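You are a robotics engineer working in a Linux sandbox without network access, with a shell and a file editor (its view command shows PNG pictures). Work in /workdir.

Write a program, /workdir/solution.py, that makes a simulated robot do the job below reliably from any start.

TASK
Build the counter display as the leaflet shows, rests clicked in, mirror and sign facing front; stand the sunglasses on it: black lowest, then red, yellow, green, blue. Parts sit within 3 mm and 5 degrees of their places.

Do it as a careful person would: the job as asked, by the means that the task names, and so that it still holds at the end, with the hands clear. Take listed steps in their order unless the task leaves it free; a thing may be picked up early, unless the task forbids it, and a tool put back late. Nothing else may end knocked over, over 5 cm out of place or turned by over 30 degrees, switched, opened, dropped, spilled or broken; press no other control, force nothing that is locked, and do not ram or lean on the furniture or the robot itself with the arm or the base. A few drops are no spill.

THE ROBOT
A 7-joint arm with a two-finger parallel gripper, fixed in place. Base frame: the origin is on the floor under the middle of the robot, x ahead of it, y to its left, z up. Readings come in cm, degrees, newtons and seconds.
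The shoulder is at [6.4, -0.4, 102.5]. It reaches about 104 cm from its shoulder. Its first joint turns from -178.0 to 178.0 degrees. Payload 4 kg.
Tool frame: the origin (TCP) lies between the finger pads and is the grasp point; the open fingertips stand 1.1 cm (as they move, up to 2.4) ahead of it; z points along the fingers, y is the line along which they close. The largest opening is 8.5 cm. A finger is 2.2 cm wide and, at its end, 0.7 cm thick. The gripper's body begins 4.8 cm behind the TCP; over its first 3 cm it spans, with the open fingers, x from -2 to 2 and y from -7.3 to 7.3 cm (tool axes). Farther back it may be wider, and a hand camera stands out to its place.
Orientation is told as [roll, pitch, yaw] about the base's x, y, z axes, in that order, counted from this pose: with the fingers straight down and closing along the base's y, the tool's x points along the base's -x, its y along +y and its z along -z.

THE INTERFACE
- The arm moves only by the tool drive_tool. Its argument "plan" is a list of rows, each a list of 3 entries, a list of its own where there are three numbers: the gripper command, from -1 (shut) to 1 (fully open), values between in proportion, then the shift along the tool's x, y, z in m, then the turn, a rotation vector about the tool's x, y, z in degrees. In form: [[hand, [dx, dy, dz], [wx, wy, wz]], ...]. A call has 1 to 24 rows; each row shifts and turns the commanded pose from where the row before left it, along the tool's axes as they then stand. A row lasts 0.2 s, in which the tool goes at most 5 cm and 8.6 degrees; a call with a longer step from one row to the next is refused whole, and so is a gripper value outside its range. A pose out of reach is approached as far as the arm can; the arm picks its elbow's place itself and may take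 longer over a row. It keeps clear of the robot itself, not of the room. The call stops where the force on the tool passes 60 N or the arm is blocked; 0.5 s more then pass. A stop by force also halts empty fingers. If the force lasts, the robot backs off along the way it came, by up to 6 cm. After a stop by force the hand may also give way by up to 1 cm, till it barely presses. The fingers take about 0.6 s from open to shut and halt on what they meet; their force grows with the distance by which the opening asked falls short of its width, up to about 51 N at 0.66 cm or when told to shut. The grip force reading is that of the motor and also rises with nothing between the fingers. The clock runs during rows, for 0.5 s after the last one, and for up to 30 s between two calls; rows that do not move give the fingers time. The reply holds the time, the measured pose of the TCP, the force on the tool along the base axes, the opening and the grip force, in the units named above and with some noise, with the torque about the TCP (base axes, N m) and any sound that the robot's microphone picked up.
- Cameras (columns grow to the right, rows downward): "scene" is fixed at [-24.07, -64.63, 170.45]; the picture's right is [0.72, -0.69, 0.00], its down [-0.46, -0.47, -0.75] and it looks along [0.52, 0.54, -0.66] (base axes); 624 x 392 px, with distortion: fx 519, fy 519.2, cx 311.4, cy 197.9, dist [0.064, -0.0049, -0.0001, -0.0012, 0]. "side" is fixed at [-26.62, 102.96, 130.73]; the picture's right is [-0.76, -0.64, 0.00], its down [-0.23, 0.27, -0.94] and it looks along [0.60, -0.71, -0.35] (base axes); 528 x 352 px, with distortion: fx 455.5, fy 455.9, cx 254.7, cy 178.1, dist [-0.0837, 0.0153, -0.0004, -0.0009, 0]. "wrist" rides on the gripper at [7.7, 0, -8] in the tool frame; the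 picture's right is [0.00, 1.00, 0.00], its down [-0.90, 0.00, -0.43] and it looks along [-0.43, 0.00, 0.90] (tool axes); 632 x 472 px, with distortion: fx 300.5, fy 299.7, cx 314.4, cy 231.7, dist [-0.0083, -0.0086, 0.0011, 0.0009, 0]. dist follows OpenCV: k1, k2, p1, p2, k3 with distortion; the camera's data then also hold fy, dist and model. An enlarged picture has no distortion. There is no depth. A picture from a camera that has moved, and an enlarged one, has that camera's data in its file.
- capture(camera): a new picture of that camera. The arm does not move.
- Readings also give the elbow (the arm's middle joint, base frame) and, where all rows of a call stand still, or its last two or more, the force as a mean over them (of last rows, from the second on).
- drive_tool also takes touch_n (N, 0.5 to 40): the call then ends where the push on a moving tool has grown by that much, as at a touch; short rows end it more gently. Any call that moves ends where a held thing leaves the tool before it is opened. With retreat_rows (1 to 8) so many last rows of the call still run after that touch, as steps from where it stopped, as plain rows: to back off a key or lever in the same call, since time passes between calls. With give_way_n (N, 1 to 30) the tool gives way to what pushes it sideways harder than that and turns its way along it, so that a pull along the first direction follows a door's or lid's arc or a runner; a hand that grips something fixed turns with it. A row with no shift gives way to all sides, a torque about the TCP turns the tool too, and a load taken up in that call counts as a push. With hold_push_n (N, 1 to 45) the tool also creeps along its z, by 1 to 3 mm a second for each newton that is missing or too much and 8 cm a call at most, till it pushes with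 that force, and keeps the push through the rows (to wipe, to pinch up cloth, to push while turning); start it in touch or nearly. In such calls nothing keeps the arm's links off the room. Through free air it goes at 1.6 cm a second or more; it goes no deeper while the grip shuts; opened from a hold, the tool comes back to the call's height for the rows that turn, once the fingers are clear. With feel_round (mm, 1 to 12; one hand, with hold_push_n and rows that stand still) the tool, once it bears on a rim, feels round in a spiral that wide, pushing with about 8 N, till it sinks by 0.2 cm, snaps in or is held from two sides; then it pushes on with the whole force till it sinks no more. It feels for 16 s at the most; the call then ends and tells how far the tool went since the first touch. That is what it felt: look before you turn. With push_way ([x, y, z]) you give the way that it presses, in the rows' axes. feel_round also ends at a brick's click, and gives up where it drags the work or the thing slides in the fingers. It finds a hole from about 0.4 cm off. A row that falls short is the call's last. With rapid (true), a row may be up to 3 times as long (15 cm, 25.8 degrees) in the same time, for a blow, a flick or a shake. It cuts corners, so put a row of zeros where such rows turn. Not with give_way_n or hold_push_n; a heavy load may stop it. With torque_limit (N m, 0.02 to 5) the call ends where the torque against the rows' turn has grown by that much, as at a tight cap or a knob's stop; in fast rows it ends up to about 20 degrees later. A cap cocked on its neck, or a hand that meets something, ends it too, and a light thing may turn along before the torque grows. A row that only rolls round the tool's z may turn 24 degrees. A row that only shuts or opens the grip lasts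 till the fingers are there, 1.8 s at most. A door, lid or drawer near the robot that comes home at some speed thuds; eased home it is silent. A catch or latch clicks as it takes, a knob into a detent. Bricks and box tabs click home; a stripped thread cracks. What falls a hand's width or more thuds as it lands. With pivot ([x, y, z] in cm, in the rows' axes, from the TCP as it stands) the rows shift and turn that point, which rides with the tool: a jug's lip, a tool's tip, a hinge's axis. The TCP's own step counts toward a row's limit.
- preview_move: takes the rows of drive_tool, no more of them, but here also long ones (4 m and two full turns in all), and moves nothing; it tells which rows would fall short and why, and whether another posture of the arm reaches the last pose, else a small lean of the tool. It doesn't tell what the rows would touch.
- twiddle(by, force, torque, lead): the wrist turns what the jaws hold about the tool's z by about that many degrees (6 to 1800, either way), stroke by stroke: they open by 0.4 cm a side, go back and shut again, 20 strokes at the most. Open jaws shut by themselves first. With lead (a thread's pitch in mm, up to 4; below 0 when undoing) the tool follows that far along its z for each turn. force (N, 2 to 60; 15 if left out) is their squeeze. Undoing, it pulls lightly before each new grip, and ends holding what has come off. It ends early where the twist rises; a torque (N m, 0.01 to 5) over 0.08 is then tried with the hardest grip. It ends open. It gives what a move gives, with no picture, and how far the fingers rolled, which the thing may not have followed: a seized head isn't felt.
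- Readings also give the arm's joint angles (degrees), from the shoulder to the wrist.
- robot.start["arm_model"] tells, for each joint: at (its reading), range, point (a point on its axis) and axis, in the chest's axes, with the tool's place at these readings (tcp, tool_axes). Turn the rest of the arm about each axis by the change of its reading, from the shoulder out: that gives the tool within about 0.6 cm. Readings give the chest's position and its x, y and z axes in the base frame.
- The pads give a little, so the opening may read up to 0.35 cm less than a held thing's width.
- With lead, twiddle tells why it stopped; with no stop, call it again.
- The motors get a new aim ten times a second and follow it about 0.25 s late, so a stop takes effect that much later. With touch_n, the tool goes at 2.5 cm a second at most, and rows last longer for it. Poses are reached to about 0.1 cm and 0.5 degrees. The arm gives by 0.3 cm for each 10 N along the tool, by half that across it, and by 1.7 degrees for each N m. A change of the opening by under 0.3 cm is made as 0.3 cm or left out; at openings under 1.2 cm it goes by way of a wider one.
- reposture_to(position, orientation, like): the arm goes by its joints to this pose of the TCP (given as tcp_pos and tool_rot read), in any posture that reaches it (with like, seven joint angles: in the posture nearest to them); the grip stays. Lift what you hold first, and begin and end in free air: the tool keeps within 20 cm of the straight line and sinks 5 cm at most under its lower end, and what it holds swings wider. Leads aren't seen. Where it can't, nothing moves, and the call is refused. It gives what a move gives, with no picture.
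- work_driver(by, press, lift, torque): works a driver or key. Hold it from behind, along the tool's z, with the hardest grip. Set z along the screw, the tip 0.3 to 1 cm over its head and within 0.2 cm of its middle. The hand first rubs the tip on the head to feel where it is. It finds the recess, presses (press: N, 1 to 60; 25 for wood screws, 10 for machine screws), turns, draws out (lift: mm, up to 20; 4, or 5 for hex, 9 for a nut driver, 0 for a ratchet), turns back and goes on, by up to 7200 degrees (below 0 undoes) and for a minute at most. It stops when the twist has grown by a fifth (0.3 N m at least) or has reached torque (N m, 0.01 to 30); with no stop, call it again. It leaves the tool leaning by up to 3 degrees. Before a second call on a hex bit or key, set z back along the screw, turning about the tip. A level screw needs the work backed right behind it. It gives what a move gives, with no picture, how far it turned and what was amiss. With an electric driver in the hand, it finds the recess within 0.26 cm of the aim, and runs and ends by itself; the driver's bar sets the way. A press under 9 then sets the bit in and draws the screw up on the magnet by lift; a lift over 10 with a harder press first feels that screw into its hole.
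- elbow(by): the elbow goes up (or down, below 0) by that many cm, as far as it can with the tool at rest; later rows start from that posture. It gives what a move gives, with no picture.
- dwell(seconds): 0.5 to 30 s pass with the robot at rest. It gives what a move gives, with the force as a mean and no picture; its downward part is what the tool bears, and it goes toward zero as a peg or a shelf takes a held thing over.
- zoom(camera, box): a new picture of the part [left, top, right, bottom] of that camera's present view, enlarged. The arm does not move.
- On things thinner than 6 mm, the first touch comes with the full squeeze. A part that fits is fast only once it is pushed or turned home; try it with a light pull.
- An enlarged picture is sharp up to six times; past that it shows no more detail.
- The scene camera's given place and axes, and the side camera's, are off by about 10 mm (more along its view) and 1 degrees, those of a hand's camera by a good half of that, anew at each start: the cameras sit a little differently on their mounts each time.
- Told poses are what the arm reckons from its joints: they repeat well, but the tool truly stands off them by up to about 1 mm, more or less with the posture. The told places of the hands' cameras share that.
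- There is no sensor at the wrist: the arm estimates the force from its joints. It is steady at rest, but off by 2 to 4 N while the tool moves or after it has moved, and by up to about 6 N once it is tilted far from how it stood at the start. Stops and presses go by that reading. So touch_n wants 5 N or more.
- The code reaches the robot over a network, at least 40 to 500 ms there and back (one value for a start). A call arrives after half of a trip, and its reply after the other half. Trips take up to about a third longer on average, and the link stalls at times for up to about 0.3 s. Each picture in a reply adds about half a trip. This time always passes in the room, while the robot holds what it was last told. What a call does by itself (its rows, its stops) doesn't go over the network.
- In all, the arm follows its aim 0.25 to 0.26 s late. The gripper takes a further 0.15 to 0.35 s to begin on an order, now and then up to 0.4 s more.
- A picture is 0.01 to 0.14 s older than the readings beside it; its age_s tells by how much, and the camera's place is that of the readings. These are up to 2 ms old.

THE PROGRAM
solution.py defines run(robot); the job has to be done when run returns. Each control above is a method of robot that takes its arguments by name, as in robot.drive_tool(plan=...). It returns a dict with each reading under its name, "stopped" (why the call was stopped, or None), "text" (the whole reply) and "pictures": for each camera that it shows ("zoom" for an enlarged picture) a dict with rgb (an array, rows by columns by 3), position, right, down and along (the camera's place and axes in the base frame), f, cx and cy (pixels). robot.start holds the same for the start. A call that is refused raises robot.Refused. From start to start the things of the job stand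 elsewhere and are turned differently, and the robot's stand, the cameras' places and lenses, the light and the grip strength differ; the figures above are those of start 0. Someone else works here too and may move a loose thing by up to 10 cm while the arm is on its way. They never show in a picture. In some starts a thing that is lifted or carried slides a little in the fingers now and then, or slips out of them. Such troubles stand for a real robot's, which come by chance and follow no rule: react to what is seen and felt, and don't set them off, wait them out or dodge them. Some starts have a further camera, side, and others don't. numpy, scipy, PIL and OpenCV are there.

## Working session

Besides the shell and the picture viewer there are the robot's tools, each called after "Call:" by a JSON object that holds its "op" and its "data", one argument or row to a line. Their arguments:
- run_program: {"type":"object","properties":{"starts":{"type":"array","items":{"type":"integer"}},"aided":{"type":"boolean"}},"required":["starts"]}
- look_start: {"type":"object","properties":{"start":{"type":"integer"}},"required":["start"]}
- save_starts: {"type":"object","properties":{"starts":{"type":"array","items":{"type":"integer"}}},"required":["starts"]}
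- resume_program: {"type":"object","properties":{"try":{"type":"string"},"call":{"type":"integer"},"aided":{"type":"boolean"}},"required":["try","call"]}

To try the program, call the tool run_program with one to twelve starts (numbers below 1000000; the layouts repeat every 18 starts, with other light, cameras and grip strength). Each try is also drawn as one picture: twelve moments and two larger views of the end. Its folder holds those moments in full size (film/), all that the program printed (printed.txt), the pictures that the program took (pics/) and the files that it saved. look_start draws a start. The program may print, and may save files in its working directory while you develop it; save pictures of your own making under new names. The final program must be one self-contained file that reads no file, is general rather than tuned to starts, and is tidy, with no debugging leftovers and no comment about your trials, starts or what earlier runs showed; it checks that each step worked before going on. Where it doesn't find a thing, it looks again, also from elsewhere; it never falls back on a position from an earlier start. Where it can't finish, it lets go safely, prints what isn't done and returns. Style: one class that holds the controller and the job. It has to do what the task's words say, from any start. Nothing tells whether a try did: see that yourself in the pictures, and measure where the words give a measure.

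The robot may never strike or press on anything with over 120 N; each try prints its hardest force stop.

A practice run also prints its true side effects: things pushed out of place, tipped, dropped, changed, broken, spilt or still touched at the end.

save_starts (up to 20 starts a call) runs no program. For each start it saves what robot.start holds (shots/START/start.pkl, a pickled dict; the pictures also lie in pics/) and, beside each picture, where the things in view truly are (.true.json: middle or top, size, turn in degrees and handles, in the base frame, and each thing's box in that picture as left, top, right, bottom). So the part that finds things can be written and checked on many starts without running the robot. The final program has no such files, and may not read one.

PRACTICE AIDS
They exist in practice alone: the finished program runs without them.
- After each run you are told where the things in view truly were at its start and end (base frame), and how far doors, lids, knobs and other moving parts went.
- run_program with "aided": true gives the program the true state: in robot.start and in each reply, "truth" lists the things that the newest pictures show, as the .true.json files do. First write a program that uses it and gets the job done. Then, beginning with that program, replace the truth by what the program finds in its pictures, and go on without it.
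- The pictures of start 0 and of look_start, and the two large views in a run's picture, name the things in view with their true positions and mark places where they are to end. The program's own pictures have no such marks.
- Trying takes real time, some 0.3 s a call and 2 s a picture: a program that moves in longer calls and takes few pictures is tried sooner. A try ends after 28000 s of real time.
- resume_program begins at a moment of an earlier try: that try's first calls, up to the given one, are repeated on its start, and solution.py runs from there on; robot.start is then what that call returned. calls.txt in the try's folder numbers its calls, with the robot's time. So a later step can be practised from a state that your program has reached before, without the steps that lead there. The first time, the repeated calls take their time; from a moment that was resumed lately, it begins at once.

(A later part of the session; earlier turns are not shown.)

```bash
cd /workdir && cat src/c_vis.py
```

```text
# ---------------------------------------------------------------------------- vision

CELL = 0.25
COARSE = 4
CORNERS = np.array(list(itertools.product((-1, 1), (-1, 1), (-1, 1), [1])))
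INNER = np.array(list(itertools.product((-0.6, 0, 0.6), repeat=3)))
RIMS = np.linspace(*box_edges(-1, 1, -1, 1, -1, 1).swapaxes(0, 1), 9).reshape(-1, 3)


def camera_pose(picture):
    axes = np.array([picture["right"], picture["down"], picture["along"]]).T
    pose = shift(*picture["position"])
    pose[:3, :3] = Rotation.from_matrix(axes).as_matrix()
    return pose


def make_view(picture, camera, robot):
    """A pinhole picture, ready for measuring, with the boxes of the robot that may be in it."""
    told = camera_pose(picture)
    smooth = cv2.GaussianBlur(picture["rgb"].astype(np.float32), (0, 0), 0.8)
    lines = cv2.blur(smooth, (1, 5))
    grain = np.median(np.linalg.norm(lines[:, 2:] - lines[:, :-2], axis=2)) / 2
    return Record(rgb=picture["rgb"], smooth=smooth, grain=grain, told=told, pose=told @ camera.mount,
                  f=picture["f"], centre=np.array([picture["cx"], picture["cy"]]), robot=robot, camera=camera)


def tones(rgb):
    """Brightness, redness and yellowness as logarithms. Shadows hardly change the last two, and
    highlights on wood hardly change the redness."""
    red, green, blue = np.moveaxis(np.log(rgb + 6), -1, 0)
    return np.stack([(red + green + blue) / 3, red - 1.5 * green + 0.5 * blue, green - blue], -1)


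def likeness(rgb, tint, wood):
    """How well colours match a tint, from 0 to 1."""
    relative = tones(rgb) - wood
    inside = [np.minimum(relative - span[0::2], span[1::2] - relative) / (0.3, 0.04, 0.1) for span in tint]
    return np.clip(np.min(inside, -1).max(0) + 0.5, 0, 1)


def project(view, points):
    """Pixels and depths of points."""
    local = (points - view.pose[:3, 3]) @ view.pose[:3, :3]
    depth = np.maximum(local[..., 2], 0.1)
    return local[..., :2] / depth[..., None] * view.f + view.centre, depth


def in_picture(view, pixels, border=3):
    size = np.array(view.rgb.shape[1::-1])
    return ((pixels > border) & (pixels < size - 1 - border)).all(-1)


def sample(image, pixels):
    return cv2.remap(image, pixels.astype(np.float32), None, cv2.INTER_LINEAR,
                     borderMode=cv2.BORDER_REPLICATE)


def visible(view, points, solids):
    pixels, depth = project(view, points)
    seen = in_picture(view, pixels) & (depth > 3)
    seen[seen] = ~hidden(view.pose[:3, 3], points[seen], np.concatenate([solids, view.robot]))
    return seen


def edge_samples(view, shape, pose, solids, spacing=6):
    """Points on the visible edges of a shape, in its frame, with their edges' directions."""
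    ends, depth = project(view, apply(pose, shape.edges))
    length = np.linalg.norm(ends[:, 1] - ends[:, 0], axis=1)
    counts = np.where((length > 5) & (depth > 1).any(1), np.clip(length / spacing, 1, 250), 0)
    counts = counts.astype(int)
    edge = np.repeat(np.arange(len(counts)), counts)
    share = (np.arange(len(edge)) - np.repeat(np.cumsum(counts) - counts, counts) + 0.5)
    way = shape.edges[edge, 1] - shape.edges[edge, 0]
    points = shape.edges[edge, 0] + way * (share / counts[edge])[:, None]
    seen = visible(view, apply(pose, points), solids)
    return points[seen], way[seen] / np.linalg.norm(way[seen], axis=1, keepdims=True)


def edge_candidates(view, shape, pose, solids, reach):
    """For points on a shape's edges, the picture's edges within reach that border on its tint."""
    points, ways = edge_samples(view, shape, pose, solids)
    if not len(points):
        return None
    pixels, depth = project(view, apply(pose, points))
    along = project(view, apply(pose, points + 0.01 * ways))[0] - pixels
    along /= np.maximum(np.linalg.norm(along, axis=1, keepdims=True), 1e-9)
    across = along[:, ::-1] * (-1, 1)
    span = int(np.clip(reach * view.f / np.median(depth), 3, 70)) + 3
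    steps = np.arange(-span, span + 1)
    line = pixels[:, None] + steps[:, None] * across[:, None]
    profile = sum(sample(view.smooth, line + offset * along[:, None])
                  for offset in (-2.4, -1.2, 0, 1.2, 2.4)) / 5
    slope = np.linalg.norm(profile[:, 3:-1] - profile[:, 1:-3], axis=2) / 2
    before, here, after = slope[:, :-2], slope[:, 1:-1], slope[:, 2:]
    contrast = (here - 2 * view.grain) / (profile[:, 3:-3].mean(2) + 25)
    peak = (here > before) & (here >= after) & (contrast > 0.008)
    offsets = steps[3:-3] + 0.5 * (before - after) / np.minimum(before - 2 * here + after, -1e-9)
    strength = np.where(peak, np.clip(contrast / 0.08, 0.05, 1) ** 0.7, 0)
    if view.camera.wood is not None:
        match = likeness(profile, shape.tint, view.camera.wood)
        left, right = np.maximum(match[:, :-6], match[:, 1:-5]), np.maximum(match[:, 5:-1], match[:, 6:])
        eye, aside = view.pose[:3, 3], across @ view.pose[:3, :2].T * (2 * depth / view.f)[:, None]
        body = [hidden(eye, 2 * (apply(pose, points) + way) - eye, pose @ shape.solids, 0)[:, None]
                for way in (-aside, aside)]
        outline = np.where(body[0], left * (1 - 0.75 * right), right * (1 - 0.75 * left))
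        strength *= 0.04 + 0.96 * np.where(body[0] == body[1], np.maximum(left, right), outline)
    return Record(view=view, points=points, pixels=pixels, across=across, strength=strength,
                  offsets=np.where(peak, offsets, 0), scale=depth / view.f)


def edge_pull(found, pose, blur):
    """Normal equations for a small move of the shape (first six) and of the camera (last six),
    and for each edge point how well an edge of the picture bears it out."""
    view = found.view
    world = apply(pose, found.points)
    pixels, depth = project(view, world)
    miss = found.offsets - ((pixels - found.pixels) * found.across).sum(1)[:, None]
    sigma = np.maximum(blur / found.scale, 0.9)[:, None]
    share = found.strength * np.exp(-0.5 * (miss / sigma) ** 2)
    share /= share.sum(1, keepdims=True) + 0.12
    weight = share.sum(1)
    normal = np.c_[found.across, -((pixels - view.centre) * found.across).sum(1) / view.f]
    own = normal @ view.pose[:3, :3].T @ pose[:3, :3]
    local = (world - view.pose[:3, 3]) @ view.pose[:3, :3]
    slopes = np.c_[own, np.cross(found.points, own), -normal, -np.cross(local, normal)]
    trust = 0.15 / (0.05 ** 2 + found.scale ** 2 + blur ** 2)
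    pull = (share * miss).sum(1) * depth / view.f
    return slopes.T @ (slopes * (weight * trust)[:, None]), slopes.T @ (pull * trust), weight, own


def twist(vector):
    return shift(*vector[:3]) @ spin(vector[3:])


def untwist(pose):
    return np.r_[pose[:3, 3], rotation_vector(pose)]


def stiffness(play, frame=np.eye(4)):
    """The information matrix of a guess that may be off by so many cm and degrees, along and
    about the axes of a frame that is given in the guess's own."""
    back = inverse(frame)
    change = np.kron(np.eye(2), back[:3, :3])
    change[:3, 3:] = np.cross(back[:3, 3], back[:3, :3].T).T
    return change.T @ np.diag(1 / np.r_[play[:3], np.radians(play[3:])] ** 2) @ change


def level_stiffness(play, shape, pose):
    """The same, with the play counted along level axes through the middle of the shape."""
    middle = apply(pose, shape.edges.reshape(-1, 3)).mean(0)
    return stiffness(play, inverse(pose) @ shift(*middle))


def gather(views, shapes, pose, solids, reach):
    solids = np.concatenate([solids] + [pose @ shape.solids for shape in shapes])
    found = [edge_candidates(view, shape, pose, solids, reach) for view in views for shape in shapes]
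    return [item for item in found if item]


def fit(views, shapes, guess, prior, solids, reach=0.4):
    """The pose near the guess at which the shapes' edges lie on those of the pictures, with the
    share of visible edge that was found and the number of visible edge points."""
    pose = guess
    for distance in (reach, min(reach, max(reach / 2.5, 0.2)), 0.1):
        found = gather(views, shapes, pose, solids, distance)
        if not found:
            return Record(pose=guess, support=0.0, weakest=0.0, count=0)
        for blur in np.geomspace(distance / 2, distance / 5, 6):
            pulls = [edge_pull(item, pose, blur) for item in found]
            information = prior + sum(pull[0][:6, :6] for pull in pulls)
            push = sum(pull[1][:6] for pull in pulls) - prior @ untwist(inverse(guess) @ pose)
            pose = pose @ twist(np.linalg.solve(information, push))
    weights, normals = (np.concatenate([pull[index] for pull in pulls]) for index in (2, 3))
    normals /= np.linalg.norm(normals, axis=1, keepdims=True)
    weakest = eigvalsh(normals.T * weights @ normals + 2 * weights.mean() * np.eye(3),
                       normals.T @ normals + 2 * np.eye(3))[0]
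    return Record(pose=pose, support=weights.mean(), weakest=weakest, count=len(weights))


def best_of(finds):
    return max(finds, key=lambda found: found.support + found.weakest)


def evidence(found):
    """Ranks fits that show different edges of a shape: each edge point counts for or against."""
    return (found.support + found.weakest / 2 - 0.4) * found.count


def hunt(views, shape, pose, prior, solids, tries=30):
    """The best of many fits that begin anywhere within the prior's play round a pose."""
    draws = np.random.default_rng(0).multivariate_normal(np.zeros(6), np.linalg.inv(prior), tries)
    return best_of(fit(views, [shape], pose @ twist(draw), prior, solids, 0.8) for draw in draws)


def calibrate(views, shapes, guess, solids, mount, reaches, rise):
    """Finds the camera's true seat on the hand, and the pose of level shapes whose height is
    known to within rise, from several views."""
    pose, pulls = guess, []
    prior = np.diag(1 / np.r_[5, 5, rise, np.radians([0.01, 0.01, 5]), [0.4] * 3, np.radians([0.6] * 3)] ** 2)
    for distance in reaches:
        for view in views:
            view.pose = view.told @ mount
        found = gather(views, shapes, pose, solids, distance)
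        for blur in np.geomspace(distance / 2, distance / 5, 6):
            pulls = [edge_pull(item, pose, blur) for item in found]
            offset = np.r_[untwist(inverse(guess) @ pose), untwist(mount)]
            step = np.linalg.solve(prior + sum(pull[0] for pull in pulls),
                                   sum(pull[1] for pull in pulls) - prior @ offset)
            pose, mount = pose @ twist(step[:6]), mount @ twist(step[6:])
            for view in views:
                view.pose = view.told @ mount
    return pose, mount, np.concatenate([pull[2] for pull in pulls] + [[0]]).mean()


def on_plane(view, pixels, height):
    """Where the rays through these pixels meet the level plane at this height."""
    rays = np.c_[(pixels - view.centre) / view.f, np.ones(len(pixels))] @ view.pose[:3, :3].T
    eye = view.pose[:3, 3]
    return eye + rays * ((height - eye[2]) / np.minimum(rays[:, 2], -0.05))[:, None]


def uncovered(view, solids):
    """A mask of the pixels that neither the solids nor the robot cover."""
    free = np.ones(view.rgb.shape[:2], np.uint8)
    for corners in np.concatenate([solids, view.robot])[:, :3] @ CORNERS.T:
        outline, distance = project(view, corners.T)
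        if distance.min() > 1:
            cv2.fillConvexPoly(free, cv2.convexHull(outline.round().astype(np.int32)), 0)
    return free


def base_guesses(view):
    """Poses of the dark, colourless rectangles in a view that have the base's proportions."""
    bright, _, yellow = np.moveaxis(tones(cv2.GaussianBlur(view.smooth, (0, 0), 1.5)), -1, 0)
    free = cv2.erode(uncovered(view, view.robot), np.ones((9, 9), np.uint8))
    eye, guesses = view.pose[:3, 3], []
    for darker, paler in itertools.product((0.35, 0.6, 0.85, 1.1), (0.12, 0.25)):
        mask = (bright < np.percentile(bright, 70) - darker) & (yellow < np.percentile(yellow, 90) - paler)
        mask = cv2.morphologyEx(mask * free, cv2.MORPH_OPEN, np.ones((9, 9), np.uint8))
        for contour in cv2.findContours(mask, cv2.RETR_EXTERNAL, cv2.CHAIN_APPROX_NONE)[0]:
            pixels = contour[:, 0].astype(float)
            if cv2.contourArea(contour) < 3000 or not in_picture(view, pixels).all():
                continue
            flat = on_plane(view, pixels, eye[2] - 50)[:, :2].astype(np.float32)
            middle, size, angle = cv2.minAreaRect(flat)
            if not 1.35 < max(size) / min(size) < 1.75 or cv2.contourArea(flat) < 0.8 * np.prod(size):
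                continue
            angle = (angle + (90 if size[0] < size[1] else 0) + 90) % 180 - 90
            centre = eye + (np.r_[middle, eye[2] - 50] - eye) * np.sqrt(29 * 19 / np.prod(size))
            guesses.append(shift(*centre) @ turn("z", angle) @ inverse(BASE_SEAT))
    return guesses


def plan_view(views, frame, height, tint, solids):
    """A map of how well the level plane at this height in the frame matches the tint, leaving out
    what the solids hide or cover. Gives the map, the weights and the place of each cell."""
    cells = np.stack(np.meshgrid(np.arange(-24, 22, CELL), np.arange(-50, 50, CELL), [height],
                                 indexing="ij"), -1)[:, :, 0]
    total, weight = np.zeros((2,) + cells.shape[:2], np.float32)
    for view in views:
        pixels, depth = project(view, apply(frame, cells))
        seen = sample(uncovered(view, solids), pixels) * in_picture(view, pixels) * (view.f / depth) ** 2
        total += seen * likeness(sample(view.smooth, pixels), tint, view.camera.wood)
        weight += seen
    return total / np.maximum(weight, 1e-6), weight > 0, cells


def flat_guesses(views, frame, shape, stance, solids, limit):
    """Poses at which a part that lies on the frame's floor in this stance would fill a patch of its tint."""
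    corners = (stance @ shape.solids)[:, :3] @ CORNERS.T
    match, seen, cells = plan_view(views, frame, 0.55 * corners[:, 2].max(), shape.body, solids)
    match = np.where(seen, match, 0.25).astype(np.float32)
    radius = np.linalg.norm(corners[:, :2], axis=1).max()
    half = int(radius / CELL) + 4
    best, angles = np.zeros_like(match), np.zeros_like(match)
    for angle in np.linspace(0, 360, 4 * int(2.5 * radius + 2), endpoint=False):
        inside = np.zeros((2 * half + 1,) * 2, np.uint8)
        for box in turn("z", angle)[:2, :3] @ corners:
            outline = (16 * (box.T[:, ::-1] / CELL + half)).astype(np.int32)
            cv2.fillConvexPoly(inside, cv2.convexHull(outline), 1, shift=4)
        ring = cv2.dilate(inside, np.ones((5, 5), np.uint8)) - inside
        score = cv2.filter2D(match, -1, inside / inside.sum() - 0.6 * ring / ring.sum())
        angles[score > best] = angle
        best = np.maximum(best, score)
    best[(np.abs(cells[..., 0] + 1.5) > 18.5) | (np.abs(cells[..., 1]) > 43)] = 0
    top = (best == cv2.dilate(best, np.ones((9, 9), np.uint8))) & (best > 0.3)
    peaks = sorted(zip(*np.nonzero(top)), key=lambda cell: -best[cell])[:limit]
    return [frame @ shift(*cells[cell][:2], 0) @ turn("z", angles[cell] + flip) @ stance
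            for cell in peaks for flip in (0, 180)]


def colours_at(view, points):
    return sample(view.smooth, project(view, points)[0][None])[0] if len(points) else np.zeros((0, 3))


def tint_at(view, points, tint):
    return likeness(colours_at(view, points), tint, view.camera.wood)


def agreement(view, pans, things, solids_without):
    """For each small turn of the camera, how well the things show their tints where they should."""
    scores = np.zeros(len(pans))
    for thing in things:
        points = np.concatenate([apply(thing.pose @ box, RIMS) for box in grown(thing.shape.solids, -0.3)])
        points = points[visible(view, points, solids_without(thing))]
        if len(points) > 20:
            local = apply(inverse(view.pose), points)
            turned = apply(view.pose, (local @ np.array(pans)[:, :3, :3]).reshape(-1, 3))
            pixels = project(view, turned)[0].reshape(len(pans), -1, 2)
            scores += likeness(sample(view.smooth, pixels), thing.shape.tint, view.camera.wood).mean(1)
    return scores


def surplus(view, tint, solids, breadth):
    """For a coarse grid of pixels: how much better they match the tint than their surroundings of
    this breadth and the known solid behind them do, and the depth of that solid."""
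    match = likeness(view.smooth[::COARSE, ::COARSE], tint, view.camera.wood)
    pixels = COARSE * np.indices(match.shape).reshape(2, -1).T[:, ::-1]
    ends = apply(view.pose, np.c_[(pixels - view.centre) / view.f, np.ones(len(pixels))])
    depths = np.array([first_hit(view.pose[:3, 3], ends, solid[None]) for solid in [*solids, *view.robot]])
    owner, depth = depths.argmin(0).reshape(match.shape), depths.min(0).reshape(match.shape)
    span = int(breadth * view.f / np.median(depth[np.isfinite(depth)]) / COARSE)
    broad = cv2.morphologyEx(match, cv2.MORPH_OPEN, np.ones((span, span), np.uint8))
    gain = np.zeros_like(match)
    for index in np.unique(owner[np.isfinite(depth)]):
        own = (owner == index) & np.isfinite(depth)
        gain[own] = match[own] - np.maximum(broad[own], max(match[own].mean(), 0.5))
    return np.dstack([gain, np.minimum(depth, 1e3)]).astype(np.float32)


def skin_of(shape, count, random):
    """Points spread evenly over a shape's faces, with the faces' normals."""
    faces = [(box, axis, side) for box in shape.solids for axis in range(3) for side in (-1, 1)]
    areas = np.array([abs(np.linalg.det(box)) / np.linalg.norm(box[:3, axis]) for box, axis, _ in faces])
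    points, normals = [], []
    for index in np.searchsorted(np.cumsum(areas) / areas.sum(), (np.arange(count) + 0.5) / count):
        box, axis, side = faces[index]
        points.append(apply(box, np.insert(random.uniform(-1, 1, 2), axis, side)))
        normals.append(side * box[:3, axis] / np.linalg.norm(box[:3, axis]))
    return np.array(points), np.array(normals)


def loose_guess(views, frame, shape, solids):
    """The pose, at any height and slant, at which a shape would best cover a patch of its tint that
    the known solids don't account for. Random first guesses are improved by random steps."""
    def gains(view, known, points):
        pixels, depth = project(view, points)
        gain, behind = np.moveaxis(sample(known, pixels / COARSE), -1, 0)
        return gain * (depth < behind + 0.3) * in_picture(view, pixels)

    def scores(poses):
        axes = poses[:, :3, :3].swapaxes(1, 2)
        points, facing, total = skin @ axes + poses[:, None, :3, 3], normals @ axes, 0
        for view, known in zip(views, maps):
            rays = view.pose[:3, 3] - points
            area = np.maximum((rays * facing).sum(-1), 0) / np.linalg.norm(rays, axis=-1)
            total += (area * gains(view, known, points)).sum(1)
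        return total

    def placed(places, turns):
        poses = np.tile(np.eye(4), (len(places), 1, 1))
        poses[:, :3, 3], poses[:, :3, :3] = places, Rotation.from_rotvec(turns).as_matrix()
        return poses

    random = np.random.default_rng(0)
    skin, normals = skin_of(shape, 120, random)
    breadth = max(6, np.median(np.ptp(skin, axis=0)))
    maps = [surplus(view, shape.body, solids, breadth) for view in views]
    middle = (skin.min(0) + skin.max(0)) / 2
    skin -= middle
    spots = apply(frame, random.uniform((-20, -44, 0), (18, 44, 22), (1000, 400, 3)))
    merit = sum(gains(view, surplus(view, shape.tint, solids, breadth), spots) for view in views)
    spots = spots.reshape(-1, 3)[np.argsort(-merit.ravel())[:500]].repeat(16, 0)
    poses = placed(spots, Rotation.random(len(spots), 0).as_rotvec())
    arms = np.sqrt(skin.var(0).sum() - skin.var(0))
    for size, kept in zip(np.geomspace(1.0, 0.1, 24), np.geomspace(80, 12, 24).astype(int)):
        poses = poses[np.argsort(-scores(poses))[:kept]]
        steps = random.normal(0, size, (kept * 30, 6)) * (random.random((kept * 30, 6)) < 0.5)
        steps[::30] = 0
        trials = poses.repeat(30, 0) @ placed(steps[:, :3], steps[:, 3:] / arms)
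        poses = trials[30 * np.arange(kept) + scores(trials).reshape(kept, 30).argmax(1)]
    return poses[np.argmax(scores(poses))] @ shift(*-middle)


def flipped(shape, pose):
    """A pose, and those in which the shape is turned over about one of its axes."""
    return [pose] + [pose @ about(centre_of(shape), turn(axis, 180)) for axis in "zyx"]


def filling(views, shape, pose, solids):
    """How well the pictures show the shape's tint where its body would be."""
    points = np.concatenate([apply(pose @ box, INNER) for box in shape.solids])
    bulk = np.repeat(np.abs(np.linalg.det(shape.solids)), len(INNER))
    total = weight = 0.0
    for view in views:
        seen = visible(view, points, solids)
        total += tint_at(view, points[seen], shape.body) @ bulk[seen]
        weight += bulk[seen].sum()
    return total / max(weight, 1e-9)
```

```bash
cd /workdir && cat src/d_ctl.py
```

```text
# ---------------------------------------------------------------------------- the job


class DisplayBuilder:
    """Drives the arm, keeps track of the parts by sight, and builds the display."""

    def __init__(self, robot):
        self.robot = robot
        self.heard = ""
        self.read(robot.start)
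        self.opening = self.width
        self.arm = robot.start["arm_model"]
        self.chest = shift(*robot.start["chest position"])
        self.chest[:3, :3] = np.array(robot.start["chest axes"]).T
        points = apply(self.chest, self.arm["point"])
        self.shoulder = np.r_[points[0, :2], points[1, 2]]
        self.upper_arm = np.linalg.norm(points[3] - points[1])
        self.forearm = np.linalg.norm(points[5] - points[3])
        self.hand_length = np.linalg.norm(apply(self.chest, self.arm["tcp"]) - points[5])
        self.cameras = {name: Record(name=name, told=camera_pose(picture), mount=np.eye(4), wood=None,
                                     f=picture["f"], centre=np.array([picture["cx"], picture["cy"]]),
                                     size=np.array(picture["rgb"].shape[1::-1]))
                        for name, picture in robot.start["pictures"].items()}
        self.wrist = self.cameras.pop("wrist")
        self.wrist_seat = inverse(self.tool) @ self.wrist.told
        self.tray, self.base = Record(shape=TRAY, pose=None), Record(shape=BASE, pose=None)
        self.room = np.zeros((0, 4, 4))
        self.parts = []
        for name, number in PLACES:
            colour = GLASSES_ORDER[number] if name == "glasses" else None
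            shape = Record(**vars(KINDS[name].shape))
            if colour:
                shape.tint, shape.body = TINTS[colour], TINTS[colour] + shape.body
            self.parts.append(Record(name=name, colour=colour, kind=KINDS[name], shape=shape,
                                     pose=None, last=None, place=None, sits=False, clicked=False, failed=[]))
        self.held = None
        self.built = {}
        self.doubt = None

    # ------------------------------------------------------------------------ the arm

    def read(self, reply):
        """Takes over the readings of a reply. Out of contact, the tool is where it is aimed."""
        self.tool = shift(*reply["tcp_pos"])
        self.tool[:3, :3] = Rotation.from_euler("xyz", reply["tool_rot"], degrees=True).as_matrix()
        self.aim = self.tool = self.tool @ DOWN
        self.width = reply["width"]
        self.force = np.array(reply["force"])
        self.joints = np.array(reply["joint angles"])
        self.elbow = np.array(reply["elbow"])
        self.stopped = reply.get("stopped")
        lines = reply.get("text", "").splitlines()
        self.fell_short = any(line.startswith("out of reach") for line in lines)
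        self.heard += " ".join(line for line in lines if line.startswith("heard"))

    def posture(self, poses):
        """For tool poses, with the elbow up: the room left before the arm's limits (negative
        where it can't get there), the wrist's bend and the last joint's angle."""
        poses = np.array(poses)
        way = poses[:, :3, 2]
        span = poses[:, :3, 3] - self.hand_length * way - self.shoulder
        length = np.linalg.norm(span, axis=1, keepdims=True)
        ahead = span / length
        up = (0, 0, 1) - ahead * ahead[:, 2:]
        up /= np.linalg.norm(up, axis=1, keepdims=True)
        near = (length ** 2 + self.upper_arm ** 2 - self.forearm ** 2) / (2 * length)
        elbow = near * ahead + np.sqrt(np.maximum(self.upper_arm ** 2 - near ** 2, 0)) * up
        forward = (elbow * span)[:, :2].sum(1) / np.linalg.norm(span[:, :2], axis=1)
        forearm = span - elbow
        forearm /= np.linalg.norm(forearm, axis=1, keepdims=True)
        bend = np.degrees(np.arccos(np.clip((forearm * way).sum(1), -1, 1)))
        roll = np.degrees(np.arctan2((forearm * poses[:, :3, 1]).sum(1),
                                     (forearm * poses[:, :3, 0]).sum(1)))
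        room = np.min([self.upper_arm + self.forearm - 0.7 - length[:, 0], length[:, 0] - 27,
                       (112 - bend) / 2, (bend - 12) / 2, forward - 3], axis=0)
        return room, bend, roll

    def eased(self, pose):
        """The pose, leaned about the TCP just enough to be in reach."""
        if self.posture([pose])[0][0] >= 0:
            return pose
        out = pose[:3, 3] - self.shoulder
        axis = np.cross(out, (0, 0, 1)) / np.linalg.norm(out[:2])
        angles = np.radians(sorted(np.arange(-40, 60, 0.5), key=abs))
        poses = np.tile(pose, (len(angles), 1, 1))
        poses[:, :3, :3] = Rotation.from_rotvec(angles[:, None] * axis).as_matrix() @ pose[:3, :3]
        too_flat = poses[:, 2, 2] > max(pose[2, 2], -0.5) + 1e-6
        return poses[np.argmax(np.minimum(self.posture(poses)[0], 0) - 100 * too_flat)]

    def run_rows(self, poses, **guards):
        """Leads the tool through the poses, one row each. Tells whether it went all the way."""
        grip = float(np.clip(self.opening / 4.25 - 1, -1, 1))
        poses = list(poses) + [poses[-1]]
        for first in range(0, len(poses), 24):
            batch = poses[first:first + 24]
            steps = [inverse(a) @ b for a, b in zip([self.aim] + batch, batch)]
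            plan = [[grip, (step[:3, 3] / 100).tolist(), np.degrees(rotation_vector(step)).tolist()]
                    for step in steps]
            self.read(self.robot.drive_tool(plan=plan, **guards))
            if self.stopped or self.fell_short:
                return False
            if first + 24 < len(poses):
                self.aim = batch[-1]
        return True

    def follow(self, path, pace=4.0, **guards):
        """Goes along a path of poses at this pace (cm a row), starting and ending gently."""
        path = [self.aim] + list(path)
        costs = [max(distance, angle / 1.8) for distance, angle in map(difference, path, path[1:])]
        marks = np.r_[0, np.cumsum(costs)]
        stops, done = [], 0.0
        while done < marks[-1] - 1e-6 or not stops:
            done = min(marks[-1], done + min(pace, 1.2 + done, 0.8 + (marks[-1] - done) / 2))
            stops.append(done)
        poses = []
        for stop in stops:
            index = int(np.clip(np.searchsorted(marks, stop) - 1, 0, len(costs) - 1))
            share = (stop - marks[index]) / costs[index] if costs[index] > 1e-9 else 1.0
            start, end = path[index], path[index + 1]
            pose = start @ spin(rotation_vector(inverse(start) @ end) * share)
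            pose[:3, 3] = start[:3, 3] + (end[:3, 3] - start[:3, 3]) * share
            poses.append(pose)
        return self.run_rows(poses, **guards)

    def settle(self, pose):
        """Takes out what is left between the tool and a pose that it has been sent to."""
        for _ in range(2):
            distance, angle = difference(self.tool, pose)
            if distance < 0.07 and angle < 0.3:
                break
            self.follow([pose], pace=1.0)

    def set_opening(self, opening):
        aim, self.opening = self.aim, opening
        if self.run_rows([aim]):
            self.aim = aim

    def joints_for(self, pose):
        """Joint angles that put the tool at this pose with the elbow up."""
        span = pose[:3, 3] - self.hand_length * pose[:3, 2] - self.shoulder
        _, bend, roll = self.posture([pose])
        length, a, b = np.linalg.norm(span), self.upper_arm, self.forearm
        lift = np.arccos(span[2] / length) - np.arccos((a * a + length ** 2 - b * b) / (2 * a * length))
        fold = np.pi - np.arccos((a * a + b * b - length ** 2) / (2 * a * b))
        return np.array([np.degrees(np.arctan2(span[1], span[0])), np.degrees(lift), 0,
                         np.degrees(fold), 0, bend[0], np.clip(roll[0], -170, 170)])

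    def straighten(self, pose):
        """Goes to an upright pose in free air with the elbow up and the wrist unwound."""
        angles = Rotation.from_matrix((pose @ DOWN)[:3, :3]).as_euler("xyz", degrees=True)
        try:
            self.read(self.robot.reposture_to(position=pose[:3, 3].tolist(), orientation=angles.tolist(),
                                              like=self.joints_for(pose).tolist()))
        except self.robot.Refused:
            self.travel(pose)

    def raise_elbow(self):
        """The elbow sags to one side as the hand turns; this brings it back up."""
        sag = self.shoulder[2] + self.upper_arm * np.cos(np.radians(self.joints_for(self.tool)[1])) - self.elbow[2]
        if sag > 2.5:
            with contextlib.suppress(self.robot.Refused):
                self.read(self.robot.elbow(by=float(sag)))

    def lift(self, height, **guards):
        return self.follow([self.eased(shift(0, 0, height) @ self.aim)], **guards)

    def unload(self, free):
        """Backs off until the tool bears no more than it did in free air."""
        for _ in range(4):
            load = self.force[2] - free[2]
            if load < 3.5:
                break
            self.lift((load - 1) / 24, pace=0.5)

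    # ------------------------------------------------------------------------ the room

    def pose_of(self, thing):
        """A thing's pose is kept in the tool's frame while it is held."""
        return self.tool @ thing.pose if thing is self.held else thing.pose

    def put(self, thing, pose):
        thing.pose = inverse(self.tool) @ pose if thing is self.held else pose

    def things(self, *without):
        """All things whose place is known, but for some."""
        return [thing for thing in [self.tray, self.base] + self.parts
                if thing.pose is not None and all(thing is not other for other in without)]

    def solids(self, *without):
        return np.concatenate([self.room] + [self.pose_of(thing) @ thing.shape.solids
                                             for thing in self.things(*without)])

    def gaps(self, poses, limit=2.0):
        """How far the hand, and what it holds, would be from everything else at these poses."""
        body = hand_boxes(max(self.width, self.opening))
        if self.held:
            body = np.concatenate([body, self.held.pose @ self.held.shape.solids])
        return clearance(np.array(poses)[:, None] @ body, self.solids(self.held), limit)

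    def route(self, goal, height, back):
        """A path to the goal: up to a height, drawn back toward the robot, across, and down."""
        corners = [self.aim]
        for pose in (self.aim, goal):
            if height or back:
                corners.append(shift(-back, 0, max(height - pose[2, 3], 0)) @ pose)
        corners.append(goal)
        best = None
        for extra in (0, 1, -1):
            path = []
            for index, (start, end) in enumerate(zip(corners, corners[1:])):
                turns = extra if index == len(corners) // 2 - 1 else 0
                distance, angle = difference(start, end)
                count = int(max(distance / 1.5, (angle + 360 * abs(turns)) / 5)) + 1
                path += glide(start, end, np.arange(1, count + 1) / count, turns)
            path = [self.eased(pose) for pose in path[:-1]] + [goal]
            roll = np.unwrap(np.r_[self.joints[6], self.posture([self.aim] + path)[2]], period=360)[1:]
            strain = np.abs(np.diff(roll)).sum() + 3 * max(abs(roll[-1]) - 165, 0)
            strain += 1000 * (np.abs(roll[1:]).max() > max(200, abs(roll[0]) + 5))
            if best is None or strain < best[0]:
                best = strain, path
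            if strain < 120:
                break
        return best[1]

    def travel(self, goal):
        """Goes to the goal by the shortest of some routes that keeps clear of the room."""
        ends = self.gaps([self.aim, goal])
        floor = (goal if self.tray.pose is None else self.tray.pose)[2, 3]
        low = max(self.aim[2, 3], goal[2, 3])
        choices = [(0, 0)] + sorted(((max(low, floor + 10) + rise, back) for rise in (0, 4, 9, 15, 22, 30)
                                     for back in (0, 6, 14)), key=lambda choice: choice[0] + 0.7 * choice[1])
        best = None
        for height, back in choices:
            path = self.route(goal, height, back)
            points = np.array(path)[:, :3, 3]
            wanted = np.minimum(ends[0] + 0.15 * np.linalg.norm(points - self.aim[:3, 3], axis=1),
                                ends[1] + 0.15 * np.linalg.norm(points - goal[:3, 3], axis=1))
            spare = (self.gaps(path) - np.minimum(wanted - 0.15, 1.8)).min()
            spare = min(spare, self.posture(path)[0].min() + 0.5)
            if best is None or spare > best[0]:
                best = spare, path
            if spare >= 0:
                break
        arrived = self.follow(best[1])
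        if arrived and ends[1] > 1:
            self.raise_elbow()
        if arrived and max(np.divide(difference(self.tool, goal), (0.3, 1.0))) > 1:
            arrived = self.follow([goal])
        return arrived

    # ------------------------------------------------------------------------ looking

    def look(self, points=None, margin=1.0, camera=None):
        """A picture, from the hand's camera if no other is named, enlarged to these points."""
        camera = camera or self.wrist
        body = self.tool @ grown(hand_boxes(self.width), 0.15)
        if camera is self.wrist:
            place, body = self.tool @ self.wrist_seat, body[:13]
        else:
            joints = [self.shoulder - (0, 0, 30), self.shoulder, self.elbow,
                      apply(self.tool, (0, 0, -self.hand_length))]
            place = camera.told
            body = np.concatenate([body] + [beam(*ends, 5.5) for ends in zip(joints, joints[1:])])
        size = camera.size
        low, extent = np.zeros(2), size.astype(float)
        if points is not None:
            pixels, depth = project(Record(pose=place @ camera.mount, **vars(camera)), np.reshape(points, (-1, 3)))
            border = (margin * camera.f / depth)[:, None]
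            first = np.clip((pixels - border).min(0), 0, size)
            last = np.clip((pixels + border).max(0), 0, size)
            extent = size * np.clip(((last - first) / size).max(), 0.18, 1)
            low = np.clip((first + last - extent) / 2, 0, size - extent)
        box = np.r_[low, low + extent].round().astype(int).tolist()
        return make_view(self.robot.zoom(camera=camera.name, box=box)["pictures"]["zoom"], camera, body)
```

```bash
cd /workdir && sed -n 1,400p src/e_job.py
```

```text
    def look_from(self, target, extent, distance, heading, lean=(0, 0)):
        """Takes the camera to a free place at this distance from a point, with about this lean of
        the tool, and pictures a box of this half size round the point."""
        sight = np.radians(7)
        spot = self.wrist_seat[:3, 3] + distance * np.array([-np.sin(sight), 0, np.cos(sight)])
        changes = sorted(itertools.product(range(-40, 41, 5), repeat=2), key=np.linalg.norm)
        poses = np.array([turn("x", lean[0] + a) @ turn("y", lean[1] + b) @ turn("z", heading) @ DOWN
                          for a, b in changes])
        poses[:, :3, 3] = target - poses[:, :3, :3] @ spot
        merit = np.minimum(self.posture(poses)[0], 1) + self.gaps(poses, 3)
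        self.travel(poses[np.argmax(merit.round(1))])
        return self.look(target + CORNERS[:, :3] * extent)

    def look_round(self, spot, extent, distance):
        """Pictures of a spot from three sides."""
        heading = 90 * round(attitude(self.aim)[1] / 90)
        return [self.look_from(spot, extent, distance, heading, lean) for lean in ((22, -5), (0, -32), (-22, -5))]

    def overview(self):
        """Pictures of the whole tray, each zone from two sides."""
        zones = (((-2, -31, 1), (19, 12, 2), 36, -270, (-8, 5)), ((0, 0, 2), (16, 12, 1), 40, -270, (-15, -10)),
                 ((-2, -31, 1), (19, 12, 2), 36, -180, (5, -22)), ((-2, 29, 1), (19, 13, 1), 36, -180, (0, -25)),
                 ((-3, 29, 1), (20, 13, 1), 36, -90, (8, 12)), ((0, 0, 2), (16, 12, 1), 40, -90, (15, -10)))
        return [self.look_from(apply(self.tray.pose, target), *rest) for target, *rest in zones]

    def outline(self, thing, pose):
        return (pose @ thing.shape.solids @ CORNERS.T)[:, :3].swapaxes(1, 2).reshape(-1, 3)

    def look_at(self, part, *poses, margin=1.5, camera=None):
        """A picture enlarged to the part at these poses."""
        return self.look(np.concatenate([self.outline(part, pose) for pose in poses]), margin, camera)

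    def steadied(self, view, play, reach, *without):
        """Corrects a fixed camera's pose by the things whose places are known. Gives the fit."""
        shapes = [moved(thing.shape, thing.pose) for thing in self.things(self.held, *without)]
        cover = np.concatenate([self.room] + [self.pose_of(thing) @ thing.shape.solids for thing in without])
        found = fit([view], shapes, np.eye(4), stiffness(play, view.pose), cover, reach)
        view.pose = inverse(found.pose) @ view.pose
        return found

    def far_views(self, part, *poses):
        """Pictures of a part from those fixed cameras that can make out its surroundings."""
        views = [self.look_at(part, *poses, margin=5, camera=camera) for camera in self.cameras.values()]
        fits = [self.steadied(view, (0.15, 0.15, 0.1, 0.01, 0.01, 0.05), 0.4, part) for view in views]
        return [view for view, found in zip(views, fits) if found.support > 0.3 and found.count > 100]

    # ------------------------------------------------------------------------ the survey

    def set_kit(self, base, tray):
        """Takes over the poses of the base and the tray, with the parts in their holders."""
        self.base.pose, self.tray.pose = levelled(base), levelled(tray)
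        self.room = self.tray.pose @ SURROUNDINGS
        for name, known in KINDS.items():
            for part, home in zip([part for part in self.parts if part.name == name], known.homes):
                part.pose = self.tray.pose @ home

    def find_base(self):
        """Looks for the base from high up, from one place after another. Gives the view."""
        height = self.shoulder[2] + 10
        self.lift(max(height + 4 - self.tool[2, 3], 0))
        self.straighten(shift(46, 10, height + 3) @ turn("z", -180) @ DOWN)
        for x, y in ((52, 10), (52, -12), (52, 32), (62, 10), (42, 20)):
            self.travel(self.eased(shift(x, y, height) @ turn("z", -180) @ turn("y", 20) @ DOWN))
            view = self.look()
            prior = stiffness([3, 3, 3, 0.3, 0.3, 5])
            fits = [fit([view], [BASE], guess, prior, self.room, 1.5)
                    for guess in base_guesses(view)]
            best = max(fits, key=lambda found: found.support, default=None)
            if best and best.support > 0.5:
                self.set_kit(best.pose, best.pose)
                return view
        return None

    def learn_colour(self, views):
        """Notes how the tray's wood looks to the camera of these views."""
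        grid = apply(self.tray.pose, list(itertools.product(range(-16, 16), range(-39, 40), [0])))
        colours = np.concatenate([colours_at(view, grid[visible(view, grid, self.solids())]) for view in views])
        views[0].camera.wood = np.median(tones(colours), axis=0) if len(colours) > 100 else None

    def align(self, views, things, reaches, rise, tries=1):
        """Finds the true seat of the hand's camera together with the pose of the kit, from several
        first guesses if asked. Gives the share of the edges that is borne out."""
        frame, cover = self.base.pose, self.solids(*things)
        shapes = [moved(thing.shape, inverse(frame) @ thing.pose) for thing in things]
        draws = np.r_[np.zeros((1, 3)), np.random.default_rng(0).normal(0, 0.9, (tries - 1, 3))]
        results = [calibrate(views, shapes, shift(*draw) @ frame, cover, self.wrist.mount, reaches, rise)
                   for draw in draws]
        pose, self.wrist.mount, support = max(results, key=lambda result: result[2])
        for view in views:
            view.pose = view.told @ self.wrist.mount
        self.set_kit(pose, pose @ inverse(frame) @ self.tray.pose)
        return support

    def feel_base(self):
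        """Takes the kit's height from a light touch of the shut fingertips on the base."""
        self.opening = 0.0
        spot = self.base.pose @ BASE_SEAT @ shift(-4, 0, tip_ahead(0)) @ turn("z", -90) @ DOWN
        self.travel(shift(0, 0, 2.5) @ spot)
        for _ in range(4):
            height = self.tool[2, 3]
            self.follow([shift(0, 0, -2.5) @ spot], pace=0.4, touch_n=7)
            if height - self.tool[2, 3] < 0.15:
                break
        rise = shift(0, 0, self.tool[2, 3] - spot[2, 3])
        self.set_kit(rise @ self.base.pose, rise @ self.tray.pose)
        self.lift(4)

    def set_up_camera(self, camera):
        """Finds a fixed camera's true pose. Tells whether the camera can be used."""
        view = self.look(self.outline(self.tray, self.tray.pose), 4, camera)
        self.learn_colour([view])
        if camera.wood is None:
            return False
        pans = [spin(np.radians([tilt, pan, 0])) for tilt, pan in itertools.product(np.arange(-3.5, 3.6, 0.35), repeat=2)]
        view.pose = view.told @ pans[np.argmax(agreement(view, pans, self.things(), self.solids))]
        for reach in (1.5, 0.7):
            found = self.steadied(view, (1, 1, 1.5, 0.5, 0.5, 1), reach)
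            self.learn_colour([view])
        camera.mount = inverse(view.told) @ view.pose
        return found.support > 0.3 and camera.wood is not None

    def survey(self):
        """Finds the kit, learns its colour and the cameras' true poses, and finds the parts.
        Tells whether the pictures agree with all that."""
        self.wrist.mount, self.wrist.wood = np.eye(4), None
        first = self.find_base()
        if first is None:
            return False
        views, sides = self.overview() + [first], self.parts[:2]
        for tries in (8, 1):
            self.learn_colour(views)
            self.align(views, [self.base, self.tray] + sides, (2.0, 1.2, 0.6, 0.3), 3, tries)
        self.feel_base()
        self.align(views, [self.base], (0.6, 0.3), 0.003)
        play = stiffness((1, 1, 0.01, 0.01, 0.01, 2))
        self.set_kit(self.base.pose, fit(views, [TRAY], self.tray.pose, play, self.solids(self.tray), 1.0).pose)
        support = self.align(views, [self.base, self.tray], (0.3, 0.15, 0.1), 0.003)
        self.take_stock(views[:-1])
        self.lift(18)
        if support < 0.45 or sum(part.pose is None for part in self.parts) > 4:
            return False
        self.cameras = {name: camera for name, camera in self.cameras.items() if self.set_up_camera(camera)}
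        return True

    # ------------------------------------------------------------------------ keeping track

    def sighting(self, views, part, pose, play, reach=0.5):
        """Fits a part to the pictures near a pose; play counts along level axes."""
        prior, solids = level_stiffness(play, part.shape, pose), self.solids(part)
        return best_of(fit(views, [part.shape], pose, prior, solids, distance) for distance in (reach, 0.2))

    def borne_out(self, part, found, least=0.33):
        return found.support > least and found.weakest > part.kind.sure * found.support and found.count >= 20

    def refit(self, views, part, pose, reach=0.5):
        """Fits a part that stands or lies near a pose. A shelf may be the other way round."""
        tilt = 1.5 if part.name in ("glasses", "mirror", "sign") else 0.5
        ways = 1 if part.name != "shelf" else 2 if pose[2, 2] > 0.995 else 4
        return max((self.sighting(views, part, guess, (0.4, 0.4, 0.08, 0.5, tilt, 3), reach)
                    for guess in flipped(part.shape, pose)[:ways]), key=evidence)

    def recognise(self, views, part, poses, reach=0.5, least=0.33):
        """Takes the part to be near one of these poses if the pictures bear that out."""
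        finds = [self.refit(views, part, pose, reach) for pose in poses]
        finds = [found for found in finds if self.borne_out(part, found, least)]
        if finds:
            part.pose = best_of(finds).pose
        return bool(finds)

    def in_view(self, views, part, pose):
        """Tells whether the pictures would show most of the part at this pose."""
        points = np.concatenate([apply(pose @ box, INNER) for box in part.shape.solids])
        return np.any([visible(view, points, self.solids(part)) for view in views], 0).mean() > 0.65

    def free_homes(self, part):
        others = [other.pose for other in self.parts
                  if other.name == part.name and other.pose is not None and other is not self.held]
        homes = [self.tray.pose @ home for home in part.kind.homes]
        return [home for home in homes if all(difference(home, pose)[0] > 1 for pose in others)]

    def lose(self, part):
        """Notes that it is no longer known where a part is."""
        self.doubt = self.outline(part, self.pose_of(part)).mean(0)
        self.built.pop(part.place, None)
        part.last, part.pose, part.place, part.failed = self.pose_of(part), None, None, []
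        if part is self.held:
            self.held = None

    def take_stock(self, views):
        """Checks where the loose parts are, and searches the pictures for those that are not.
        Tells whether all of them are found."""
        loose = [part for part in self.parts if part.place is None and part is not self.held]
        for part in [part for part in loose if part.pose is not None and self.in_view(views, part, part.pose)
                     and not self.recognise(views, part, [part.pose], least=0.4)]:
            self.lose(part)
        for part in loose:
            if part.pose is None:
                self.recognise(views, part, self.free_homes(part), least=0.45)
        for sort in dict.fromkeys((part.name, part.colour) for part in loose):
            missing = [part for part in loose if (part.name, part.colour) == sort and part.pose is None]
            if missing:
                self.search(views, missing)
        self.doubt = None
        return all(part.pose is not None for part in loose)

    def clear_doubt(self):
        """Looks closely at the place where something has gone amiss, and then all over the tray and
        the display if need be."""
        spot = np.r_[self.doubt[:2], self.tray.pose[2, 3] + 1]
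        self.lift(5)
        views = self.look_round(spot, (13, 15, 1), 32)
        if not self.take_stock(views):
            self.take_stock(views + self.overview())
        if self.built and abs(apply(inverse(self.base.pose), spot)[1]) < 18:
            self.inspect()

    def search(self, views, missing):
        """Looks for parts of one sort that lie flat on the tray or the base, and then for those that lean."""
        part, shape, guesses, tried = missing[0], missing[0].shape, [], np.zeros((0, 4, 4))
        for floor, below in ((self.tray.pose, [self.tray]), (self.base.pose @ BASE_SEAT, [self.tray, self.base])):
            standing = self.solids(*below)[len(self.room):]
            finds = [self.sighting(views, part, guess, (0.6, 0.6, 0.08, 0.3, 0.3, 8), 0.6)
                     for stance in part.kind.stances
                     for guess in flat_guesses(views, floor, shape, stance, standing, len(missing) + 3)]
            if self.adopt(views, missing, [found for found in finds if found.support > 0.6]):
                return
            guesses += [found.pose for found in finds if found.support > 0.25]
        for _ in range(4):
            slanting = loose_guess(views, self.tray.pose, shape, np.concatenate([self.solids(), tried]))
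            tried = np.concatenate([tried, grown(slanting @ shape.solids, 0.5)])
            guesses += [pose @ about(centre_of(shape), turn("y", roll))
                        for pose in flipped(shape, slanting) for roll in (0, -25, 25)]
            if self.adopt(views, missing, [self.sighting(views, part, guess, (0.6, 0.6, 0.6, 6, 6, 6), 0.8)
                                           for guess in guesses]):
                return
            guesses = []

    def credible(self, views, part, found):
        """Tells whether a fit shows a part that isn't known yet."""
        others = [other.pose @ other.shape.solids for other in self.things(self.tray, self.base, self.held)
                  if other.place is None or other.name == part.name]
        filled = filling(views, part.shape, found.pose, self.solids(self.tray)[len(self.room):])
        return (filled > 0.45 and self.borne_out(part, found, max(1.2 - filled, 0.45))
                and clearance((found.pose @ part.shape.solids)[None], np.concatenate(others + [self.room]))[0] > -0.4)

    def adopt(self, views, missing, finds):
        """Takes the best finds for the missing parts, and tells whether none is missing any more. The
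        sign has the same outline all ways round, so it is taken to have turned as little as it can."""
        for found in sorted(finds, key=evidence, reverse=True):
            if missing and self.credible(views, missing[-1], found):
                part = missing.pop()
                part.pose = found.pose
                if part.name == "sign" and part.last is not None:
                    part.pose = min(flipped(part.shape, part.pose), key=lambda pose: difference(pose, part.last)[1])
        return not missing

    def track_display(self, view, hosts, without):
        """Fits the base with all that stands on it to a picture, and then the hosts one by one."""
        members = [self.base] + [part for part in self.built.values() if part is not without]
        frame = self.base.pose
        shapes = [moved(member.shape, inverse(frame) @ member.pose) for member in members]
        cover = self.solids(*members)
        near, wide = (stiffness((play, play, 0.06, 0.03, 0.03, 1.5 * play)) for play in (0.25, 1.5))
        found = fit([view], shapes, frame, near, cover, 0.5)
        if found.support < 0.62:
            finds = [found, fit([view], shapes, frame, wide, cover, 2.0)]
            finds += [fit([view], shapes, found.pose @ shift(x, y), near, cover, 0.4)
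                      for x, y in ((0, 0.6), (0, -0.6), (0.6, 0), (-0.6, 0))]
            best = best_of(finds)
            found = best if best.support > found.support + 0.05 else found
        if found.support < 0.4 or found.count < 30:
            return False
        for member in members:
            member.pose = levelled(found.pose) @ inverse(frame) @ member.pose
        for host in hosts:
            found = fit([view], [host.shape], host.pose, stiffness(host.kind.slack), self.solids(host), 0.3)
            if found.support > 0.4:
                host.pose = found.pose
        return True

    def track_held(self, views):
        """Fits the held part to the pictures: it may have slid along the pads or turned between them."""
        part, pose, solids = self.held, self.pose_of(self.held), self.solids(self.held)
        give = 3 if part.name == "glasses" else 1
        tight, loose, wide = (
            stiffness((slide, 0.06 * give, slide / 2, 0.7 * give, twisting, 0.7 * give), inverse(part.pose))
            for slide, twisting in ((0.07, 1), (0.6, 5), (1.5, 10)))
        found = fit(views, [part.shape], pose, tight, solids, 0.3)
        slid = fit(views, [part.shape], pose, loose, solids, 1.0)
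        if slid.support > found.support + 0.04:
            found = slid
        if found.support < 0.4:
            far = hunt(views, part.shape, pose, wide, solids)
            if far.support > found.support + 0.15 and self.borne_out(part, far, 0.5):
                found = far
        if found.support < 0.3 or found.count < 20:
            return False
        self.put(part, found.pose)
        return True

    # ------------------------------------------------------------------------ planning

    def hosts(self, place):
        """The parts that carry the part of this place."""
        name, number = place
        if name in ("rest", "glasses"):
            return [self.built["shelf", number]]
        return [self.built["side", side] for side in (0, 1)] if name in ("shelf", "mirror") else []

    def seat(self, place):
        """Where the part of this place belongs."""
        name, number = place
        if name == "side":
            return self.base.pose @ BASE_SEAT @ shift(0.9, (8.2, -8.2)[number], -1.1)
        if name == "sign":
            return self.base.pose @ BASE_SEAT @ shift(-13.4, 0, -1.1)
        if name in ("rest", "glasses"):
            return self.hosts(place)[0].pose @ shift(-0.1 if name == "rest" else -0.55, 0, 0.9)
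        point = (12, 0, 14.8) if name == "mirror" else (STEP_RUN * number - 10.6, 0, STEP_RISE * number + 2.7)
        left, right = (apply(side.pose, point) for side in self.hosts(place))
        return shift(*(left + right) / 2) @ turn("z", np.degrees(np.arctan2(*(left - right)[:2] * (-1, 1))))

    def tool_for(self, part, grip, tilt, placing):
        """The tool's pose in the part's frame. A part that is set in tilts with the hand; one that
        is taken tilts as far as its holder lets it, and the pads make up the rest."""
        if placing:
            return about((0, 0, part.kind.nose), turn("y", -tilt)) @ grip.pose
        play = min(tilt, part.kind.play)
        return turn("y", -play) @ about(grip.contact, turn("y", play - tilt)) @ grip.entry

    def righted(self, grip, tilt):
        """Where a tilted hand, with the grip loosened, has pushed the part upright."""
        return shift(0.2 * (tilt > 3)) @ about(grip.contact, turn("y", -tilt)) @ grip.pose

    def access(self, part, pose, tilts=(0,), placing=False):
        """For each grip of the part at this pose: what it costs to have the hand there
        (infinite where it can't be), and the tilt to use."""
        known, obstacles = part.kind, self.solids(part)
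        choices = list(itertools.product(known.grips, tilts))
        tools = pose @ np.array([self.tool_for(part, *choice, placing) for choice in choices])
        pushed = placing and part.name == "mirror"
        last = pose @ np.array([self.righted(*choice) for choice in choices]) if pushed else tools
        rise = known.entry + 0.5 if placing else known.lift
        poses = np.stack([tools, shift(0, 0, rise) @ tools, last, last @ shift(0, 0, -2)], 1)
        room, _, roll = (value.reshape(-1, 4) for value in self.posture(poses.reshape(-1, 4, 4)))
        costs = (np.tile(np.subtract(tilts, tilts[0]), len(known.grips)) ** 2 / (30 if placing else 12)
                 + np.maximum(1 - room[:, :2].min(1), 0) + np.maximum(np.abs(roll[:, 0]) - 160, 0) / 8)
        costs[(room[:, :2].min(1) < 0) | (tools[:, 2, 2] > 0.02)] = np.inf
        costs += 40 * np.maximum(tools[:, 2, 2] + 0.2, 0)
        wrists = tools[:, :2, 3] - (self.hand_length + 5) * tools[:, :2, 2] - self.shoulder[:2]
        costs += np.maximum(30 - np.linalg.norm(wrists, axis=1), 0) / 2
        sizes = np.array([(grip.width, grip.play if placing else grip.spread) for grip, _ in choices])
        for width, extra in np.unique(sizes, axis=0):
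            chosen = (sizes == (width, extra)).all(1) & np.isfinite(costs)
            if chosen.any():
                bodies = poses[chosen].reshape(-1, 1, 4, 4) @ hand_boxes(width + extra)
                fingers, rest = (clearance(body, obstacles, 0.8).reshape(-1, 4).min(1)
                                 for body in (bodies[:, :4], bodies[:, 4:]))
                shut = clearance(tools[chosen, None] @ hand_boxes(width)[:4], obstacles, 0.8)
                costs[chosen] += np.where((fingers < 0.03) | (rest < 0.15) | (shut < 0.02), np.inf,
                                          15 * np.maximum(0.25 - np.minimum(fingers, shut + 0.1), 0) + 25 * (0.8 - rest) ** 2)
        costs = costs.reshape(len(known.grips), -1)
        return costs.min(1), np.array(tilts)[costs.argmin(1)]

    def stages(self, part):
        """Ways to set a part down to grip it anew: the pose in which it is let go, and the one in
        which it ends. It can go into a holder, onto a free spot or over the end of a ledge; a shelf
        can also be let go on a slant, to drop upright."""
        known, solids = part.kind, self.solids(part)
        obstacles = solids[solids[:, 2, 3] + np.abs(solids[:, 2, :3]).sum(1) > self.tray.pose[2, 3] + 0.2]
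        middle = (0.6 * (part.name == "side"), 0, 0)
        poses = [home @ about(middle, turn("z", flip)) for home in self.free_homes(part)
                 for flip in ((0, 180) if part.name in ("rest", "side") else (0,))]
        for ledge, flip, stance in itertools.product(LEDGES, (0, 180), known.stances):
            pose = self.tray.pose @ ledge @ turn("z", flip) @ stance
            if part.name != "rest" and clearance((shift(0, 0, 0.3) @ pose @ part.shape.solids)[None], obstacles)[0] > 0:
                poses.append(pose)
        spots = [self.tray.pose @ shift(x, y, 0) for x in range(-15, 10, 3) for y in (25, 29, 33)]
        spots.sort(key=lambda spot: difference(spot, self.tray.pose @ shift(-3, 29))[0])
        slants = []
        for yaw, stance in itertools.product(range(0, 360, 45), known.stances):
            lying = np.array(spots) @ turn("z", yaw) @ stance
            gaps = clearance(lying[:, None] @ part.shape.solids, obstacles, 4.0)
            if gaps.max() > 0.5:
                poses.append(lying[np.argmax(gaps.round(1))])
                if part.name == "shelf" and stance[2, 2] > 0.9:
                    slants += [(poses[-1] @ about((1.5 * side, 0, 0), turn("y", 50 * side)), poses[-1]) for side in (-1, 1)]
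        return [(pose, pose) for pose in poses] + slants

    def blocked(self, place, part):
        """Tells whether another loose part lies where this one is to go."""
        body = shift(0, 0, 0.5) @ self.seat(place) @ part.shape.solids
        return any(clearance(body[None], other.pose @ other.shape.solids)[0] < -0.1
                   for other in self.things(self.tray, self.base, part) if other.place is None)

    def plan(self, part, place, staged):
        """The first move of the cheapest way to bring a part to its place, or None."""
        known = part.kind
        own = np.array([grip.cost + 6 * sum(grip is other for other in part.failed) for grip in known.grips])
        taking, pick_tilts = self.access(part, part.pose, known.pick_tilts)
```

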